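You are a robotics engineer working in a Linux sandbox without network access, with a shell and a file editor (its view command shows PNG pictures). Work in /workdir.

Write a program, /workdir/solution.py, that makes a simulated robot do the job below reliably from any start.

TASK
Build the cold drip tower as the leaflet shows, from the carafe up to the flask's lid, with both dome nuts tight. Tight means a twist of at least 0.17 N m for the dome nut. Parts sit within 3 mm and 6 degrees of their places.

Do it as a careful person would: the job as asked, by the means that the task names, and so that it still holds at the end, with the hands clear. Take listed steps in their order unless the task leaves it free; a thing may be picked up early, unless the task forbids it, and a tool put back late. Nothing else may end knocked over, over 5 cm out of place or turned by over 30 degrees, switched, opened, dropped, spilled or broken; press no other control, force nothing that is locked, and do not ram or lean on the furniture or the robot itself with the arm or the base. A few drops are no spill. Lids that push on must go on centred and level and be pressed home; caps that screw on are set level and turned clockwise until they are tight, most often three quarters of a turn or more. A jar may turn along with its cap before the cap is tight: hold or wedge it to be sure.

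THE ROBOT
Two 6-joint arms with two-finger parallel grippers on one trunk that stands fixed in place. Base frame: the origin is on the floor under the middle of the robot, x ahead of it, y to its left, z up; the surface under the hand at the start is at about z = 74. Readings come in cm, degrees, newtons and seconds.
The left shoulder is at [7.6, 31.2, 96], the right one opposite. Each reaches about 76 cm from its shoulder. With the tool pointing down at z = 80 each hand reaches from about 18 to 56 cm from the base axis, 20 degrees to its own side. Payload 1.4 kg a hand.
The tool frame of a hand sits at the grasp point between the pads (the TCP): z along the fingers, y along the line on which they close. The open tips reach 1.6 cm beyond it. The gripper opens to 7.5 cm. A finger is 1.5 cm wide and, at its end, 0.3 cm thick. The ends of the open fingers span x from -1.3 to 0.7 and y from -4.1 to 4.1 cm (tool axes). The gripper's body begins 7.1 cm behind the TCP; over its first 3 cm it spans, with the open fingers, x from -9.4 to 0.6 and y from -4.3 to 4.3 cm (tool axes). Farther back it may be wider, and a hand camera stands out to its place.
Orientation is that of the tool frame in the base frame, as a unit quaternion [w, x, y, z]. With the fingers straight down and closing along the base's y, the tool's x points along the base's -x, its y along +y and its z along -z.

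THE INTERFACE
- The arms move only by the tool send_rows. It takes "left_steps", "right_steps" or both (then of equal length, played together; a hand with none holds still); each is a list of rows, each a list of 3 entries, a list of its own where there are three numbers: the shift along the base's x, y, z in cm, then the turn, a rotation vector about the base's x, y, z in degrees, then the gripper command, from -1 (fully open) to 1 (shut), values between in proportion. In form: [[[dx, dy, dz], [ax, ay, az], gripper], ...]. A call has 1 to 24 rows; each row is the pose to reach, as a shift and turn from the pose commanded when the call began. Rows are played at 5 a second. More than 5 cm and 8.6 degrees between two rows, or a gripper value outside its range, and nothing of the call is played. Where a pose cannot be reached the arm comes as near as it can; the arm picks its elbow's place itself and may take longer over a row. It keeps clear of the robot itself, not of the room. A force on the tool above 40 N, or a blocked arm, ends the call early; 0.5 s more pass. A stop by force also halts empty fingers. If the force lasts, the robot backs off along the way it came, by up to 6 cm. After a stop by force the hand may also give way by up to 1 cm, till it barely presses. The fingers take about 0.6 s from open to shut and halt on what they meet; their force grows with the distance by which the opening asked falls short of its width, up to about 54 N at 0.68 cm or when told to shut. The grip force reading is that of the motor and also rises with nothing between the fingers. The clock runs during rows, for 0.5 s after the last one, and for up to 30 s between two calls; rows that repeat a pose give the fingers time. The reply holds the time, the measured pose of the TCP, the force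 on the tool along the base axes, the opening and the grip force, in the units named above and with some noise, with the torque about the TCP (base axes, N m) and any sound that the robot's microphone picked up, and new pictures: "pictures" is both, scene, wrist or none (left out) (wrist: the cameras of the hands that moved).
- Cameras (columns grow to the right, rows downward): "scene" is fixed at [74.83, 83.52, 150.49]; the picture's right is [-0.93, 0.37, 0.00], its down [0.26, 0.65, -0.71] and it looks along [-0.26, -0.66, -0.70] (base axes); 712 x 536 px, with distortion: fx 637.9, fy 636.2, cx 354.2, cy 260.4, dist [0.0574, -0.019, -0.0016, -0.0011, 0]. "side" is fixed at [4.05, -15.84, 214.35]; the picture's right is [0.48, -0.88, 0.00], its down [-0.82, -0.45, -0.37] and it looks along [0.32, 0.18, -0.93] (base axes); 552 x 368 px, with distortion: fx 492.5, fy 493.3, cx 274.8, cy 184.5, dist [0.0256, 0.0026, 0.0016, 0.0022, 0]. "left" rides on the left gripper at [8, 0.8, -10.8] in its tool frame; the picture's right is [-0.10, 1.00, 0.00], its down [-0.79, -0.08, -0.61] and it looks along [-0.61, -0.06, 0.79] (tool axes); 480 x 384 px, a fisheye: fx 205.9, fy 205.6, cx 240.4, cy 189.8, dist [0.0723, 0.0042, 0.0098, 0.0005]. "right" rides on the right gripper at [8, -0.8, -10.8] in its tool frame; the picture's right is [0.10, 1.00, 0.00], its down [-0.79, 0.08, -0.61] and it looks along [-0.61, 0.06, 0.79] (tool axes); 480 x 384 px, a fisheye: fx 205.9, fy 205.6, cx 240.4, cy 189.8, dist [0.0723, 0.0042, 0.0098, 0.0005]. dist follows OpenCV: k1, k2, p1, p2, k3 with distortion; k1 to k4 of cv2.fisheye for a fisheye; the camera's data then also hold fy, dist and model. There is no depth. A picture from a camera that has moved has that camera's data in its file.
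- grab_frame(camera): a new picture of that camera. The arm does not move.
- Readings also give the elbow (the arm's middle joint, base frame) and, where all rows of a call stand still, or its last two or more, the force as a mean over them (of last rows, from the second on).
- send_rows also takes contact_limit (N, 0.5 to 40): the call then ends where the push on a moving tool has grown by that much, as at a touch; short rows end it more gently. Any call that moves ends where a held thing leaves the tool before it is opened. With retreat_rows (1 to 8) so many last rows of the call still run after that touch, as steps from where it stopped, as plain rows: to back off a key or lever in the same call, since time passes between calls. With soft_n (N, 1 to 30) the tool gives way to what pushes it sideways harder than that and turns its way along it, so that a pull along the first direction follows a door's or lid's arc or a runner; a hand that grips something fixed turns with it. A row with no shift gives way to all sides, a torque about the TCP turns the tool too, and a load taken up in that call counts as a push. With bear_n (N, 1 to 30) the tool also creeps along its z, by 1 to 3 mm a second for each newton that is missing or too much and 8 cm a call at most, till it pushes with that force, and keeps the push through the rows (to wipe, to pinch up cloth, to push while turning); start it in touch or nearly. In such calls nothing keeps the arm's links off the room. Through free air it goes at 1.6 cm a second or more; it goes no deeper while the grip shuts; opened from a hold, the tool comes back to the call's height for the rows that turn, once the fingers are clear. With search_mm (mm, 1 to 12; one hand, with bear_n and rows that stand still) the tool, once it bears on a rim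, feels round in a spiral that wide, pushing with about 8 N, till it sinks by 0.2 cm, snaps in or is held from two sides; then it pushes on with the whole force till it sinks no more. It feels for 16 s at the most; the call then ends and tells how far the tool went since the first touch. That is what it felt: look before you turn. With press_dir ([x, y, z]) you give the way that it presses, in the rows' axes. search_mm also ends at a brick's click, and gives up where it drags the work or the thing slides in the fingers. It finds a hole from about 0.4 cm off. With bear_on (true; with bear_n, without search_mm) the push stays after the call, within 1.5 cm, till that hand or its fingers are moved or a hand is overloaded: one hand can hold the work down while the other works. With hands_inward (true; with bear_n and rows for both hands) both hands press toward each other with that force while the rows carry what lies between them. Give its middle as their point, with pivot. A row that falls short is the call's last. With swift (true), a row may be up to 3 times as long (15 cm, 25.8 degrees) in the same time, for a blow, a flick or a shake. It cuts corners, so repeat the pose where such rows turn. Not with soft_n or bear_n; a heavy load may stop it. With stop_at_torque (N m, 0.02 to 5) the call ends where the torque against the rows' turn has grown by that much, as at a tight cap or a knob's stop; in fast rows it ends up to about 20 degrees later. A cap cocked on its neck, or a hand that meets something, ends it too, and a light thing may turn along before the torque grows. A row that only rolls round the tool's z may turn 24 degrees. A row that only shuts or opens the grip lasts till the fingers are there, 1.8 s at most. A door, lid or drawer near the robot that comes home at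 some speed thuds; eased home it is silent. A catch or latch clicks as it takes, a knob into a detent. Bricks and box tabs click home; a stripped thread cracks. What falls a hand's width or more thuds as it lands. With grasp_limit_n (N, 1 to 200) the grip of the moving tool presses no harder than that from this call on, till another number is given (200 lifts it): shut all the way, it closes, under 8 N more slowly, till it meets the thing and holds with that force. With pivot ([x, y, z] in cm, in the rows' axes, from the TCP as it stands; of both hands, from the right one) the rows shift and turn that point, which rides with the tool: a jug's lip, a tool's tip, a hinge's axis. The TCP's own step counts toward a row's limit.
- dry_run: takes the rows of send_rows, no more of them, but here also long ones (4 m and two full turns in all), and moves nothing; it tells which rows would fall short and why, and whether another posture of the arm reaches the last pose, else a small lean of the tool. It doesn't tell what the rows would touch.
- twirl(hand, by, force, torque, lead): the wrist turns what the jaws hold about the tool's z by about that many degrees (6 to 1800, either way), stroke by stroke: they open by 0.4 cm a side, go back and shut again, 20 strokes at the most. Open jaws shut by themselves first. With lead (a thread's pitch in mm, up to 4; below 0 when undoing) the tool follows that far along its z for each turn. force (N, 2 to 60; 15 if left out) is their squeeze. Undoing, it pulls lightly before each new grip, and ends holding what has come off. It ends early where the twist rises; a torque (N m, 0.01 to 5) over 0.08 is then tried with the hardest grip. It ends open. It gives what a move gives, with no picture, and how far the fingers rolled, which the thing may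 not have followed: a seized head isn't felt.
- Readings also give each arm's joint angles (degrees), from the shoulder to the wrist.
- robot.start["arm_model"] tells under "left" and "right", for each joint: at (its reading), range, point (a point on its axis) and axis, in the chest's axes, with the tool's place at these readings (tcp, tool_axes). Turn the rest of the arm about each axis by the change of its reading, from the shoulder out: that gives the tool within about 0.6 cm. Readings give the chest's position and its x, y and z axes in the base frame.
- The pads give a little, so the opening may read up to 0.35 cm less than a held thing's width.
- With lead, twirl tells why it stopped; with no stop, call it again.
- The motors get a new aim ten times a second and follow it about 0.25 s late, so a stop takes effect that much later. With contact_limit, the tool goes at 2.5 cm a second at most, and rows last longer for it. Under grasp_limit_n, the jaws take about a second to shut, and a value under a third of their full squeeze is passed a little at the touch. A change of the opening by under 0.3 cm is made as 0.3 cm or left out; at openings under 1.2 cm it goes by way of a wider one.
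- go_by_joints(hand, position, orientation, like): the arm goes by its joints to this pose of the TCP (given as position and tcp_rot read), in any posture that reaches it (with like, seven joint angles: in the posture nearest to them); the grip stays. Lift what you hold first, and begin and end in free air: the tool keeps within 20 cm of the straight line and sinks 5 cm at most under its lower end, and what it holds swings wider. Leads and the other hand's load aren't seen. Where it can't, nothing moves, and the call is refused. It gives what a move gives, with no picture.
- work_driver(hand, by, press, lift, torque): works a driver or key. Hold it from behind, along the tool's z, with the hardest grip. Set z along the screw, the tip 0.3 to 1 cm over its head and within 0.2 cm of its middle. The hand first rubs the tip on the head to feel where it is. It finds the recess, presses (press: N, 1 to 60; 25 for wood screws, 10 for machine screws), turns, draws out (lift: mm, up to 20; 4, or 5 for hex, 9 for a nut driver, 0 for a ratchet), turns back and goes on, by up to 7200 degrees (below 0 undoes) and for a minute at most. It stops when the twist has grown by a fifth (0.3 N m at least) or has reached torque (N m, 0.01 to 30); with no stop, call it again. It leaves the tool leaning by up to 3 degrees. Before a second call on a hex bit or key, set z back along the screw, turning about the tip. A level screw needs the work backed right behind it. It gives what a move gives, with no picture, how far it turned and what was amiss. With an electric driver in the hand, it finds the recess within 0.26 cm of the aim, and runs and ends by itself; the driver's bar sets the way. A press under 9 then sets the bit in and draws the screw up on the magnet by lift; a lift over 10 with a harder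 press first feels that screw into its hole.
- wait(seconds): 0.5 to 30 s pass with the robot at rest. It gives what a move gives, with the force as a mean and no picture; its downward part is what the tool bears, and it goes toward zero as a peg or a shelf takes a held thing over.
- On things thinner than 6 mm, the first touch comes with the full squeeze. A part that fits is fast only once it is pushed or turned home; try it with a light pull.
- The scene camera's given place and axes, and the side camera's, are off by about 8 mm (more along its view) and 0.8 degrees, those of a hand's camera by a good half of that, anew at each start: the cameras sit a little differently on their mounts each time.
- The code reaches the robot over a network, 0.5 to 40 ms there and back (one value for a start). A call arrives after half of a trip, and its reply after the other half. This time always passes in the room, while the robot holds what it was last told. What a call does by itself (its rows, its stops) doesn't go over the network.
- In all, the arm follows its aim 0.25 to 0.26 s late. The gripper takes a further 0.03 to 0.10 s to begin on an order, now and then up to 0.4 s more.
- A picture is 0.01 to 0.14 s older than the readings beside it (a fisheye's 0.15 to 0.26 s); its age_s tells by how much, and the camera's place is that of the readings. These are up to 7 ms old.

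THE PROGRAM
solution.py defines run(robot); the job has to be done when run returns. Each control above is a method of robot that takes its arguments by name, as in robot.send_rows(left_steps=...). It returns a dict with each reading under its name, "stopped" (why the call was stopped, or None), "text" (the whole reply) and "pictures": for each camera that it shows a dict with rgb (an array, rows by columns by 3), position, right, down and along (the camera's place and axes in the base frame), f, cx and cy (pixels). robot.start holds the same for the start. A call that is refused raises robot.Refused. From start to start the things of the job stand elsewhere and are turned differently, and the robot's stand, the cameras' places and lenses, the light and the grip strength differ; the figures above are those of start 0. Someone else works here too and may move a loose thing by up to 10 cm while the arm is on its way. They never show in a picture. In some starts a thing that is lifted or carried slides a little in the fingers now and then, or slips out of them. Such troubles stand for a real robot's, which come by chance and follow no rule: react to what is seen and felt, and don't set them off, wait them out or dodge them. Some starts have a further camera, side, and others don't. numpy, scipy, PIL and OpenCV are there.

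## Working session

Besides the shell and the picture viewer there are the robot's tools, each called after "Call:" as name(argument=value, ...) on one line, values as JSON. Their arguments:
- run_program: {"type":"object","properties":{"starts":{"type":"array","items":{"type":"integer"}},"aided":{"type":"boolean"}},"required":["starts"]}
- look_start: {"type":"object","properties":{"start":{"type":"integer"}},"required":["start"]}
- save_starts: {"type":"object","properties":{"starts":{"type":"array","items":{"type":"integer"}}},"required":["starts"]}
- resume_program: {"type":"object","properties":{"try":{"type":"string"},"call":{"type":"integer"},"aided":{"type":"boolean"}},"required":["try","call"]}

Start 0 reads:
time: 0.0
left_position: [25.18, 47.47, 100.13]
left_tcp_rot: [0.0, -0.002, 1.0, 0.008]
left_contact_force: [0.3, 0.0, -0.2]
left_torque: [0.0, 0.0, -0.02]
left_finger_gap: 7.51
left_gripper_force: 0.0
left_joint angles: [-36.1, 4.3, 0.0, 95.2, 79.9, 90.7, -35.9]
left_elbow: [9.2, 32.4, 122.3]
right_position: [30.56, -13.33, 97.22]
right_tcp_rot: [0.0, -0.002, 1.0, 0.003]
right_contact_force: [0.5, 1.0, -0.5]
right_torque: [0.03, -0.02, 0.02]
right_finger_gap: 7.51
right_gripper_force: 0.1
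right_joint angles: [29.8, 13.4, 0.0, 91.3, 75.1, 89.7, 29.7]
right_elbow: [13.0, -26.01, 121.69]
chest position: [0.01, -0.0, 95.99]
chest axes: [[1.0, 0.0004, 0.0], [-0.0004, 1.0, 0.0], [0.0, 0.0, 1.0]]
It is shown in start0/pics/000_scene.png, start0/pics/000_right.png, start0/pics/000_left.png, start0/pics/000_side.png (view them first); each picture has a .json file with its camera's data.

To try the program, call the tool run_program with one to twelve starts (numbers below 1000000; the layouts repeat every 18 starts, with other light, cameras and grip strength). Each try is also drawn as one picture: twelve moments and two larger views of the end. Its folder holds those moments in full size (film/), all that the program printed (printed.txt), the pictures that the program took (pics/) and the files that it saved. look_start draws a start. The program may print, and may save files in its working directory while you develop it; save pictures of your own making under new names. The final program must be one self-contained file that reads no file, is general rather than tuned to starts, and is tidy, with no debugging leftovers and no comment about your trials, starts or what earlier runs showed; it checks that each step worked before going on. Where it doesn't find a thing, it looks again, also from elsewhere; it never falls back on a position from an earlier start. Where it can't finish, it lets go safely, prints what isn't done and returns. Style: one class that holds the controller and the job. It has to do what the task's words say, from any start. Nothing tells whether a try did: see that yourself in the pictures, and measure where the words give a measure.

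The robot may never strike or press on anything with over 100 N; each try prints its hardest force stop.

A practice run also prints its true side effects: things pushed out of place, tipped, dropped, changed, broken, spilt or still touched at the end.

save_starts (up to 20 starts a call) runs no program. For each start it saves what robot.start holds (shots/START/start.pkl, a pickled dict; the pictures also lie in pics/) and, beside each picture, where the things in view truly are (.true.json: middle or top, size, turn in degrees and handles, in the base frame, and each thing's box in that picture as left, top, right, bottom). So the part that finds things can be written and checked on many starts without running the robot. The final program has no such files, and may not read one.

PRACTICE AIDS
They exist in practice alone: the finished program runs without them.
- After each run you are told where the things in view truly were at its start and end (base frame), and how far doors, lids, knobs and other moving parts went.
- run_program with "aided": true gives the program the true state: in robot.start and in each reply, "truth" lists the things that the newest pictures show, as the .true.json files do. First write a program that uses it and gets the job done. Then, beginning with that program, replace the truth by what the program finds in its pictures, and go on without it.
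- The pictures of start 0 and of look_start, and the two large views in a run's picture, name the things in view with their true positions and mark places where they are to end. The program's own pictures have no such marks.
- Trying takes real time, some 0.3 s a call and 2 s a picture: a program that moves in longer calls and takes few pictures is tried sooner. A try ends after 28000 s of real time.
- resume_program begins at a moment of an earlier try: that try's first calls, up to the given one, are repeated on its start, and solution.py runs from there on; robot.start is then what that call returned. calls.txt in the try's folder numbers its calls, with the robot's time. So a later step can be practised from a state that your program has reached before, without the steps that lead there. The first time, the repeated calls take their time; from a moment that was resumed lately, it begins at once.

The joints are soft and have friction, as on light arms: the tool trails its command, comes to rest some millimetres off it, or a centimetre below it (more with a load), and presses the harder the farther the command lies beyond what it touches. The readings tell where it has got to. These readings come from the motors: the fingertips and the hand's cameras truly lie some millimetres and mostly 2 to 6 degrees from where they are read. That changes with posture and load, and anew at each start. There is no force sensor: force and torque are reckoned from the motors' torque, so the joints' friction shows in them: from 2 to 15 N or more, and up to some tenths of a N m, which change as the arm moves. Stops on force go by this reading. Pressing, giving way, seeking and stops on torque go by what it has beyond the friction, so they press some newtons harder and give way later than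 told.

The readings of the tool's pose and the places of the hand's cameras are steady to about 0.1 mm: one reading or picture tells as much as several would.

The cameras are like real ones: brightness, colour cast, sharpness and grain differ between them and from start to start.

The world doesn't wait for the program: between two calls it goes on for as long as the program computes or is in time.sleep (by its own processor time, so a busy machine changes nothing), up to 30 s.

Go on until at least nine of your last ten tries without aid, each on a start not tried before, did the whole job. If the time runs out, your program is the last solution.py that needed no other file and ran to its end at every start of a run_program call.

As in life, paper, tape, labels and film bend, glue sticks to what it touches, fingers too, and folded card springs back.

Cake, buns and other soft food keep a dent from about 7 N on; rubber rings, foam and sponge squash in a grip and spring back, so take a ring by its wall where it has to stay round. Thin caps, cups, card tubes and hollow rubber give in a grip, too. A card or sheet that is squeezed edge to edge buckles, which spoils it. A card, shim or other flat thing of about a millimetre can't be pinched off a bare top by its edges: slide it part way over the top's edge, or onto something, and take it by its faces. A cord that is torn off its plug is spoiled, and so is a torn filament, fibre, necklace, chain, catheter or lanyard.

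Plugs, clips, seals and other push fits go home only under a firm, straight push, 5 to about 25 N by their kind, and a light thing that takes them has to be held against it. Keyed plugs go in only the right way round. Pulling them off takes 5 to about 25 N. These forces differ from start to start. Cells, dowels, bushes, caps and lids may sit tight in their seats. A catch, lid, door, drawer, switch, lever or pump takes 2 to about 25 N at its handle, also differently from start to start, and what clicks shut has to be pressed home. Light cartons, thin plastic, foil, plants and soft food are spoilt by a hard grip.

```bash
cd /workdir; ls -laR . | head -50; cat start0/pics/*.json; nproc; free -g; python3 -c "import cv2, numpy, scipy; print(cv2.__version__, numpy.__version__, scipy.__version__)"
```

```text
.:
total 16
drwxr-xr-x  4 agent agent 4096 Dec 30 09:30 .
drwxr-xr-x 22 root  root  4096 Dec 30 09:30 ..
drwxr-xr-x  2 agent agent 4096 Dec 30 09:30 pics
drwxr-xr-x  3 agent agent 4096 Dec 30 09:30 start0

./pics:
total 8
drwxr-xr-x 2 agent agent 4096 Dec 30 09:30 .
drwxr-xr-x 4 agent agent 4096 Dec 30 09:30 ..

./start0:
total 12
drwxr-xr-x 3 agent agent 4096 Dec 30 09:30 .
drwxr-xr-x 4 agent agent 4096 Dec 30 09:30 ..
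drwxr-xr-x 2 agent agent 4096 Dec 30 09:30 pics

./start0/pics:
total 1316
drwxr-xr-x 2 agent agent   4096 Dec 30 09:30 .
drwxr-xr-x 3 agent agent   4096 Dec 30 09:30 ..
-rw-r--r-- 1 agent agent    271 Jan  1  1970 000_left.json
-rw-r--r-- 1 agent agent 253499 Jan  1  1970 000_left.png
-rw-r--r-- 1 agent agent    272 Jan  1  1970 000_right.json
-rw-r--r-- 1 agent agent 236309 Jan  1  1970 000_right.png
-rw-r--r-- 1 agent agent    274 Jan  1  1970 000_scene.json
-rw-r--r-- 1 agent agent 545749 Jan  1  1970 000_scene.png
-rw-r--r-- 1 agent agent    272 Jan  1  1970 000_side.json
-rw-r--r-- 1 agent agent 282097 Jan  1  1970 000_side.png
{"position": [17.13, 48.16, 110.91], "right": [0.096, 0.9952, 0.0162], "down": [0.7868, -0.0858, 0.6112], "along": [0.6096, -0.0459, -0.7913], "f": 205.9, "cx": 240.4, "cy": 189.8, "fy": 205.6, "dist": [0.0723, 0.0042, 0.0098, 0.0005], "model": "fisheye", "age_s": 0.186}{"position": [22.45, -14.16, 107.95], "right": [-0.0984, 0.9952, 0.0064], "down": [0.7863, 0.0737, 0.6134], "along": [0.6099, 0.0655, -0.7898], "f": 205.9, "cx": 240.4, "cy": 189.8, "fy": 205.6, "dist": [0.0723, 0.0042, 0.0098, 0.0005], "model": "fisheye", "age_s": 0.183}{"position": [74.83, 83.52, 150.49], "right": [-0.9293, 0.3692, 0.0], "down": [0.259, 0.6519, -0.7127], "along": [-0.2631, -0.6623, -0.7015], "f": 637.9, "cx": 354.2, "cy": 260.4, "fy": 636.2, "dist": [0.0574, -0.019, -0.0016, -0.0011, 0], "model": "radial", "age_s": 0.122}{"position": [4.05, -15.84, 214.35], "right": [0.4786, -0.878, 0.0], "down": [-0.8172, -0.4455, -0.3658], "along": [0.3211, 0.1751, -0.9307], "f": 492.5, "cx": 274.8, "cy": 184.5, "fy": 493.3, "dist": [0.0256, 0.0026, 0.0016, 0.0022, 0], "model": "radial", "age_s": 0.116}2
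               total        used        free      shared  buff/cache   available
Mem:               3           0           3           0           0           3
Swap:              0           0           0
4.12.0 2.3.5 1.16.1
```

View /workdir/start0/pics/000_scene.png

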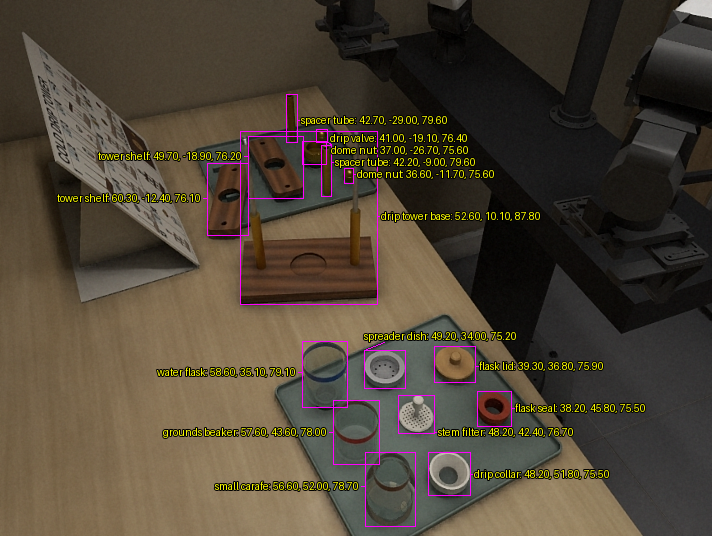

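View /workdir/start0/pics/000_right.png

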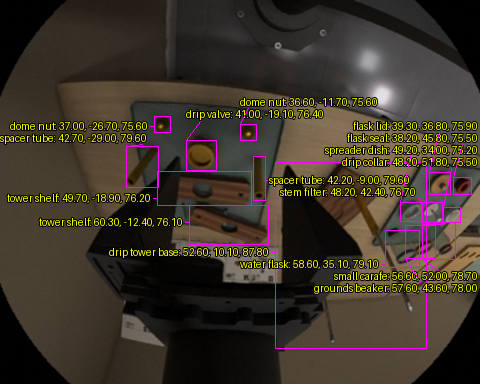

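View /workdir/start0/pics/000_left.png

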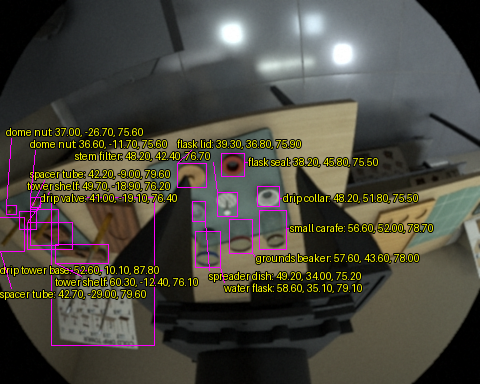

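View /workdir/start0/pics/000_side.png

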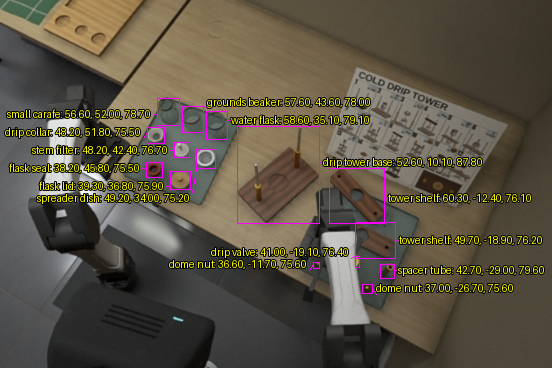

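Call:
save_starts(starts=[0,1,2,3,4,5,6,7,8,9,10,11,12,13,14,15,16,17])

```text
shots/0: start.pkl, pics/000_scene.true.json, pics/000_right.true.json, pics/000_left.true.json, pics/000_side.true.json
shots/1: start.pkl, pics/000_scene.true.json, pics/000_right.true.json, pics/000_left.true.json, pics/000_side.true.json
shots/2: start.pkl, pics/000_scene.true.json, pics/000_right.true.json, pics/000_left.true.json, pics/000_side.true.json
shots/3: start.pkl, pics/000_scene.true.json, pics/000_right.true.json, pics/000_left.true.json, pics/000_side.true.json
shots/4: start.pkl, pics/000_scene.true.json, pics/000_right.true.json, pics/000_left.true.json, pics/000_side.true.json
shots/5: start.pkl, pics/000_scene.true.json, pics/000_right.true.json, pics/000_left.true.json, pics/000_side.true.json
shots/6: start.pkl, pics/000_scene.true.json, pics/000_right.true.json, pics/000_left.true.json, pics/000_side.true.json
shots/7: start.pkl, pics/000_scene.true.json, pics/000_right.true.json, pics/000_left.true.json, pics/000_side.true.json
shots/8: start.pkl, pics/000_scene.true.json, pics/000_right.true.json, pics/000_left.true.json, pics/000_side.true.json
shots/9: start.pkl, pics/000_scene.true.json, pics/000_right.true.json, pics/000_left.true.json, pics/000_side.true.json
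shots/10: start.pkl, pics/000_scene.true.json, pics/000_right.true.json, pics/000_left.true.json, pics/000_side.true.json
shots/11: start.pkl, pics/000_scene.true.json, pics/000_right.true.json, pics/000_left.true.json, pics/000_side.true.json
shots/12: start.pkl, pics/000_scene.true.json, pics/000_right.true.json, pics/000_left.true.json, pics/000_side.true.json
shots/13: start.pkl, pics/000_scene.true.json, pics/000_right.true.json, pics/000_left.true.json, pics/000_side.true.json
shots/14: start.pkl, pics/000_scene.true.json, pics/000_right.true.json, pics/000_left.true.json, pics/000_side.true.json
shots/15: start.pkl, pics/000_scene.true.json, pics/000_right.true.json, pics/000_left.true.json, pics/000_side.true.json
shots/16: start.pkl, pics/000_scene.true.json, pics/000_right.true.json, pics/000_left.true.json, pics/000_side.true.json
shots/17: start.pkl, pics/000_scene.true.json, pics/000_right.true.json, pics/000_left.true.json, pics/000_side.true.json
```

```bash
cd /workdir; ls -la shots/0 shots/0/pics; cat shots/0/pics/000_scene.true.json; echo; python3 -c "
import pickle
s=pickle.load(open('shots/0/start.pkl','rb'))
for k,v in s.items():
    if k=='pictures':
        for c,p in v.items(): print(c,{a:(b if a!='rgb' else b.shape) for a,b in p.items()})
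    else: print(k,':',v)
"
```

```text
shots/0:
total 2812
drwxr-xr-x  3 agent agent    4096 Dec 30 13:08 .
drwxr-xr-x 20 agent agent    4096 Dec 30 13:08 ..
drwxr-xr-x  2 agent agent    4096 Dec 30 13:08 pics
-rw-r--r--  1 agent agent 2865700 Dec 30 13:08 start.pkl

shots/0/pics:
total 1288
drwxr-xr-x 2 agent agent   4096 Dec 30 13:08 .
drwxr-xr-x 3 agent agent   4096 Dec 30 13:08 ..
-rw-r--r-- 1 agent agent    271 Jan  1  1970 000_left.json
-rw-r--r-- 1 agent agent 237109 Jan  1  1970 000_left.png
-rw-r--r-- 1 agent agent   2614 Jan  1  1970 000_left.true.json
-rw-r--r-- 1 agent agent    272 Jan  1  1970 000_right.json
-rw-r--r-- 1 agent agent 219062 Jan  1  1970 000_right.png
-rw-r--r-- 1 agent agent   2629 Jan  1  1970 000_right.true.json
-rw-r--r-- 1 agent agent    274 Jan  1  1970 000_scene.json
-rw-r--r-- 1 agent agent 549674 Jan  1  1970 000_scene.png
-rw-r--r-- 1 agent agent   2628 Jan  1  1970 000_scene.true.json
-rw-r--r-- 1 agent agent    272 Jan  1  1970 000_side.json
-rw-r--r-- 1 agent agent 266193 Jan  1  1970 000_side.png
-rw-r--r-- 1 agent agent   2599 Jan  1  1970 000_side.true.json
{"time_s": 0.0, "things": [{"name": "drip tower base", "centre": [52.6, 10.1, 87.8], "size": [22.0, 13.0, 27.6], "yaw": -18.0, "tilt": 0, "foot_top_z": [74.0, 101.6], "box": [240, 131, 377, 304]}, {"name": "small carafe", "centre": [56.6, 52.0, 78.7], "size": [5.8, 5.8, 8.6], "yaw": -83.0, "tilt": 0, "foot_top_z": [74.4, 83.0], "box": [365, 452, 415, 526]}, {"name": "drip collar", "centre": [48.2, 51.8, 75.5], "size": [5.0, 5.0, 2.2], "yaw": 81.0, "tilt": 0, "foot_top_z": [74.4, 76.6], "box": [428, 452, 470, 495]}, {"name": "tower shelf", "centre": [60.3, -12.4, 76.1], "size": [19.0, 5.8, 1.2], "yaw": 69.0, "tilt": 4, "foot_top_z": [75.0, 77.1], "box": [207, 163, 248, 235]},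 {"name": "tower shelf", "centre": [49.7, -18.9, 76.2], "size": [19.0, 5.8, 1.2], "yaw": -89.0, "tilt": 0, "foot_top_z": [75.6, 76.8], "box": [248, 136, 303, 198]}, {"name": "spacer tube", "centre": [42.2, -9.0, 79.6], "size": [1.6, 1.5, 10.5], "yaw": -89.0, "tilt": 0, "foot_top_z": [74.4, 84.9], "box": [321, 145, 331, 196]}, {"name": "spacer tube", "centre": [42.7, -29.0, 79.6], "size": [1.6, 1.5, 10.5], "yaw": -89.0, "tilt": 0, "foot_top_z": [74.4, 84.9], "box": [286, 94, 297, 142]}, {"name": "grounds beaker", "centre": [57.6, 43.6, 78.0], "size": [5.6, 5.6, 7.2], "yaw": -83.0, "tilt": 0, "foot_top_z": [74.4, 81.6], "box": [333, 400, 379, 464]}, {"name": "stem filter", "centre": [48.2, 42.4, 76.7], "size": [4.8, 4.8, 4.7], "yaw": -83.0, "tilt": 0, "foot_top_z": [74.4, 79.1], "box": [398, 395, 434, 433]}, {"name": "spreader dish", "centre": [49.2, 34.0, 75.2], "size": [5.8, 5.8, 1.7], "yaw": -83.0, "tilt": 0, "foot_top_z": [74.4, 76.1], "box": [364, 350, 405, 388]}, {"name": "drip valve", "centre": [41.0, -19.1, 76.4], "size": [5.0, 5.0, 4.0], "yaw": -89.0, "tilt": 0, "foot_top_z": [74.4, 78.4], "box": [302, 141, 326, 164]}, {"name": "flask seal", "centre": [38.2, 45.8, 75.5], "size": [4.4, 4.4, 2.3], "yaw": -83.0, "tilt": 0, "foot_top_z": [74.4, 76.7], "box": [477, 391, 511, 426]}, {"name": "water flask", "centre": [58.6, 35.1, 79.1], "size": [5.8, 5.8, 9.5], "yaw": -83.0, "tilt": 0, "foot_top_z": [74.4, 83.9], "box": [302, 341, 347, 407]}, {"name": "flask lid", "centre": [39.3, 36.8, 75.9], "size": [5.9, 5.9, 3.1], "yaw": -83.0, "tilt": 0, "foot_top_z": [74.4, 77.5], "box": [434, 346, 475, 382]}, {"name": "dome nut", "centre": [36.6, -11.7, 75.6], "size": [2.4, 2.4, 2.4], "yaw": 91.0, "tilt": 0, "foot_top_z": [74.4, 76.8], "box": [344, 168, 353, 183]}, {"name": "dome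 nut", "centre": [37.0, -26.7, 75.6], "size": [2.4, 2.4, 2.4], "yaw": 91.0, "tilt": 0, "foot_top_z": [74.4, 76.8], "box": [316, 129, 327, 142]}]}
stopped : None
text : time: 0.0
left_position: [25.18, 47.47, 100.13]
left_tcp_rot: [0.0, -0.002, 1.0, 0.008]
left_contact_force: [0.3, 0.0, -0.2]
left_torque: [0.0, 0.0, -0.02]
left_finger_gap: 7.51
left_gripper_force: 0.0
left_joint angles: [-36.1, 4.3, 0.0, 95.2, 79.9, 90.7, -35.9]
left_elbow: [9.2, 32.4, 122.3]
right_position: [30.56, -13.33, 97.22]
right_tcp_rot: [0.0, -0.002, 1.0, 0.003]
right_contact_force: [0.5, 1.0, -0.5]
right_torque: [0.03, -0.02, 0.02]
right_finger_gap: 7.51
right_gripper_force: 0.1
right_joint angles: [29.8, 13.4, 0.0, 91.3, 75.1, 89.7, 29.7]
right_elbow: [13.0, -26.01, 121.69]
chest position: [0.01, -0.0, 95.99]
chest axes: [[1.0, 0.0004, 0.0], [-0.0004, 1.0, 0.0], [0.0, 0.0, 1.0]]
time : 0.0
left_position : [25.18, 47.47, 100.13]
left_tcp_rot : [0.0, -0.002, 1.0, 0.008]
left_contact_force : [0.3, 0.0, -0.2]
left_torque : [0.0, 0.0, -0.02]
left_finger_gap : 7.51
left_gripper_force : 0.0
left_joint angles : [-36.1, 4.3, 0.0, 95.2, 79.9, 90.7, -35.9]
left_elbow : [9.2, 32.4, 122.3]
right_position : [30.56, -13.33, 97.22]
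right_tcp_rot : [0.0, -0.002, 1.0, 0.003]
right_contact_force : [0.5, 1.0, -0.5]
right_torque : [0.03, -0.02, 0.02]
right_finger_gap : 7.51
right_gripper_force : 0.1
right_joint angles : [29.8, 13.4, 0.0, 91.3, 75.1, 89.7, 29.7]
right_elbow : [13.0, -26.01, 121.69]
chest position : [0.01, -0.0, 95.99]
chest axes : [[1.0, 0.0004, 0.0], [-0.0004, 1.0, 0.0], [0.0, 0.0, 1.0]]
scene {'position': array([ 74.83,  83.52, 150.49]), 'right': array([-0.9293,  0.3692,  0.    ]), 'down': array([ 0.259 ,  0.6519, -0.7127]), 'along': array([-0.2631, -0.6623, -0.7015]), 'f': 637.9, 'cx': 354.2, 'cy': 260.4, 'fy': 636.2, 'dist': array([ 0.0574, -0.019 , -0.0016, -0.0011,  0.    ]), 'model': 'radial', 'age_s': 0.122, 'rgb': (536, 712, 3)}
right {'position': array([ 22.45, -14.16, 107.95]), 'right': array([-0.0984,  0.9952,  0.0064]), 'down': array([0.7863, 0.0737, 0.6134]), 'along': array([ 0.6099,  0.0655, -0.7898]), 'f': 205.9, 'cx': 240.4, 'cy': 189.8, 'fy': 205.6, 'dist': array([0.0723, 0.0042, 0.0098, 0.0005]), 'model': 'fisheye', 'age_s': 0.183, 'rgb': (384, 480, 3)}
left {'position': array([ 17.13,  48.16, 110.91]), 'right': array([0.096 , 0.9952, 0.0162]), 'down': array([ 0.7868, -0.0858,  0.6112]), 'along': array([ 0.6096, -0.0459, -0.7913]), 'f': 205.9, 'cx': 240.4, 'cy': 189.8, 'fy': 205.6, 'dist': array([0.0723, 0.0042, 0.0098, 0.0005]), 'model': 'fisheye', 'age_s': 0.186, 'rgb': (384, 480, 3)}
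side {'position': array([  4.05, -15.84, 214.35]), 'right': array([ 0.4786, -0.878 ,  0.    ]), 'down': array([-0.8172, -0.4455, -0.3658]), 'along': array([ 0.3211,  0.1751, -0.9307]), 'f': 492.5, 'cx': 274.8, 'cy': 184.5, 'fy': 493.3, 'dist': array([0.0256, 0.0026, 0.0016, 0.0022, 0.    ]), 'model': 'radial', 'age_s': 0.116, 'rgb': (368, 552, 3)}
arm_model : {'left': {'at': [-36.1, 4.34, 0.0, 95.24, 79.91, 90.73, -35.93], 'range': [[-148.0, 173.0], [-88.0, 118.0], [0.0, 0.0], [2.0, 175.0], [-88.0, 88.0], [2.0, 178.0], [-118.0, 118.0]], 'point': [[6.0, 30.0, -4.09], [7.62, 31.18, 0.0], [7.62, 31.18, 0.0], [9.23, 32.35, 26.32], [29.56, 47.17, 28.17], [32.8, 49.54, 20.8], [29.61, 47.27, 17.24]], 'axis': [[0.0, 0.0, -1.0], [-0.5891, 0.808, 0.0], [0.0, 0.0, 0.0], [-0.5891, 0.808, 0.0], [-0.5891, 0.808, 0.0], [0.808, 0.5891, 0.0091], [0.0002, -0.0157, 0.9999]], 'slides': [False, False, False, False, False, False, False], 'tcp': [25.21, 47.46, 4.14], 'tool_axes': [[-1.0, -0.003, 0.0002], [-0.003, 0.9999, 0.0157], [-0.0002, 0.0157, -0.9999]]}, 'right': {'at': [29.8, 13.39, 0.0, 91.33, 75.11, 89.73, 29.67], 'range': [[-148.0, 173.0], [-88.0, 118.0], [0.0, 0.0], [2.0, 175.0], [-88.0, 88.0], [2.0, 178.0], [-118.0, 118.0]], 'point': [[6.0, -30.0, -4.09], [7.73, -29.0, 0.0], [7.73, -29.0, 0.0], [13.04, -25.97, 25.68], [34.92, -13.43, 25.26], [38.37, -11.46, 17.87], [34.95, -13.4, 14.33]], 'axis': [[0.0, 0.0, 1.0], [-0.497, 0.8678, 0.0], [0.0, 0.0, 0.0], [-0.497, 0.8678, 0.0], [-0.497, 0.8678, 0.0], [-0.8678, -0.497, -0.003], [0.0003, 0.0056, -1.0]], 'slides': [False, False, False, False, False, False, False], 'tcp': [30.55, -13.34, 1.23], 'tool_axes': [[-1.0, -0.0024, -0.0003], [-0.0024, 1.0, 0.0056], [0.0003, 0.0056, -1.0]]}}
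```

```bash
cd /workdir; mkdir -p v; python3 -c "
import cv2, numpy as np, pickle
ims=[]
for s in range(18):
    d=pickle.load(open(f'shots/{s}/start.pkl','rb'))
    print(s, {c:p['rgb'].shape[:2] for c,p in d['pictures'].items()}, d['pictures']['scene']['position'], d['pictures']['scene']['f'], d['left_position'], d['right_position'], d['chest position'], d['pictures']['left']['f'], d['pictures']['left']['model'])
    im=cv2.cvtColor(d['pictures']['scene']['rgb'],cv2.COLOR_RGB2BGR)
    im=cv2.resize(im,(640,480)); cv2.putText(im,str(s),(10,30),0,1,(0,255,255),2)
    ims.append(im)
for k in range(2):
    cv2.imwrite(f'v/scenes{k}.png',np.vstack([np.hstack(ims[9*k+3*r:9*k+3*r+3]) for r in range(3)]))
"
```

```text
0 {'scene': (536, 712), 'right': (384, 480), 'left': (384, 480), 'side': (368, 552)} [ 74.83  83.52 150.49] 637.9 [25.18, 47.47, 100.13] [30.56, -13.33, 97.22] [0.01, -0.0, 95.99] 205.9 fisheye
1 {'scene': (536, 712), 'right': (384, 480), 'left': (384, 480), 'side': (368, 552)} [ 43.35  84.33 138.78] 554.5 [26.94, 44.85, 97.1] [30.53, -13.32, 101.17] [-0.0, 0.01, 96.0] 205.9 fisheye
2 {'scene': (536, 712), 'right': (384, 480), 'left': (384, 480), 'side': (368, 552)} [  2.46   0.93 147.99] 299.5 [30.41, 13.69, 97.26] [33.81, -20.29, 97.25] [0.02, -0.01, 95.99] 205.9 fisheye
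3 {'scene': (536, 712), 'right': (384, 480), 'left': (384, 480), 'side': (368, 552)} [ 80.96  72.3  150.65] 594.5 [28.51, 43.36, 97.11] [33.33, -21.12, 97.23] [0.01, 0.01, 96.0] 205.9 fisheye
4 {'scene': (536, 712), 'right': (384, 480), 'left': (384, 480), 'side': (368, 552)} [ 70.52  70.97 153.55] 649.1 [30.44, 13.8, 96.95] [28.39, -17.53, 99.7] [-0.01, -0.0, 96.01] 205.9 fisheye
5 {'scene': (536, 712), 'right': (384, 480), 'left': (384, 480), 'side': (368, 552)} [ 66.46  79.57 152.43] 656.9 [28.12, 17.99, 102.96] [30.74, -12.82, 97.25] [-0.01, -0.0, 96.01] 205.9 fisheye
6 {'scene': (536, 712), 'right': (384, 480), 'left': (384, 480), 'side': (368, 552)} [ 70.47  85.72 145.98] 620.8 [25.55, 47.1, 99.28] [30.19, -14.07, 100.68] [-0.01, -0.01, 95.99] 205.9 fisheye
7 {'scene': (536, 712), 'right': (384, 480), 'left': (384, 480), 'side': (368, 552)} [ 50.11  79.7  150.92] 563.5 [26.45, 45.73, 97.07] [29.29, -16.0, 97.26] [0.0, -0.0, 96.0] 205.9 fisheye
8 {'scene': (536, 712), 'right': (384, 480), 'left': (384, 480), 'side': (368, 552)} [ 73.45 -40.32 168.2 ] 491.2 [27.2, 44.75, 97.21] [30.89, -12.53, 97.28] [-0.01, -0.02, 95.99] 205.9 fisheye
9 {'scene': (536, 712), 'right': (384, 480), 'left': (384, 480), 'side': (368, 552)} [ 84.22  78.46 150.74] 670.7 [24.82, 47.96, 97.15] [26.17, -8.0, 99.28] [0.01, -0.02, 96.0] 205.9 fisheye
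10 {'scene': (536, 712), 'right': (384, 480), 'left': (384, 480), 'side': (368, 552)} [  8.8  -39.98 165.14] 584.1 [27.13, 45.33, 97.08] [30.76, -12.81, 97.28] [-0.0, 0.01, 96.02] 205.9 fisheye
11 {'scene': (536, 712), 'right': (384, 480), 'left': (384, 480), 'side': (368, 552)} [ 53.18  81.65 140.66] 600.9 [27.7, 43.91, 96.97] [34.18, -19.68, 97.25] [-0.0, -0.01, 95.99] 205.9 fisheye
12 {'scene': (536, 712), 'right': (384, 480), 'left': (384, 480), 'side': (368, 552)} [ 75.43  47.6  168.44] 638.4 [27.65, 44.01, 97.08] [30.17, -14.04, 99.56] [-0.01, -0.01, 96.0] 205.9 fisheye
13 {'scene': (536, 712), 'right': (384, 480), 'left': (384, 480), 'side': (368, 552)} [ 81.09  85.03 143.93] 666.8 [24.71, 48.08, 97.15] [26.57, -6.61, 97.26] [-0.0, -0.01, 96.0] 205.9 fisheye
14 {'scene': (536, 712), 'right': (384, 480), 'left': (384, 480), 'side': (368, 552)} [ 61.13  92.18 140.84] 693.7 [27.98, 18.17, 102.65] [26.46, -6.99, 97.24] [-0.01, -0.01, 96.01] 205.9 fisheye
15 {'scene': (536, 712), 'right': (384, 480), 'left': (384, 480), 'side': (368, 552)} [ 82.01  65.97 152.08] 655.0 [34.05, 20.04, 97.2] [31.41, -11.26, 97.22] [-0.01, -0.02, 96.02] 205.9 fisheye
16 {'scene': (536, 712), 'right': (384, 480), 'left': (384, 480), 'side': (368, 552)} [  2.46   1.13 148.01] 310.3 [26.72, 45.57, 97.14] [34.14, -19.83, 97.24] [0.01, -0.0, 96.0] 205.9 fisheye
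17 {'scene': (536, 712), 'right': (384, 480), 'left': (384, 480), 'side': (368, 552)} [ 92.29  52.19 157.34] 648.2 [29.24, 41.33, 97.02] [31.74, -23.37, 100.21] [0.0, 0.01, 96.0] 205.9 fisheye
```

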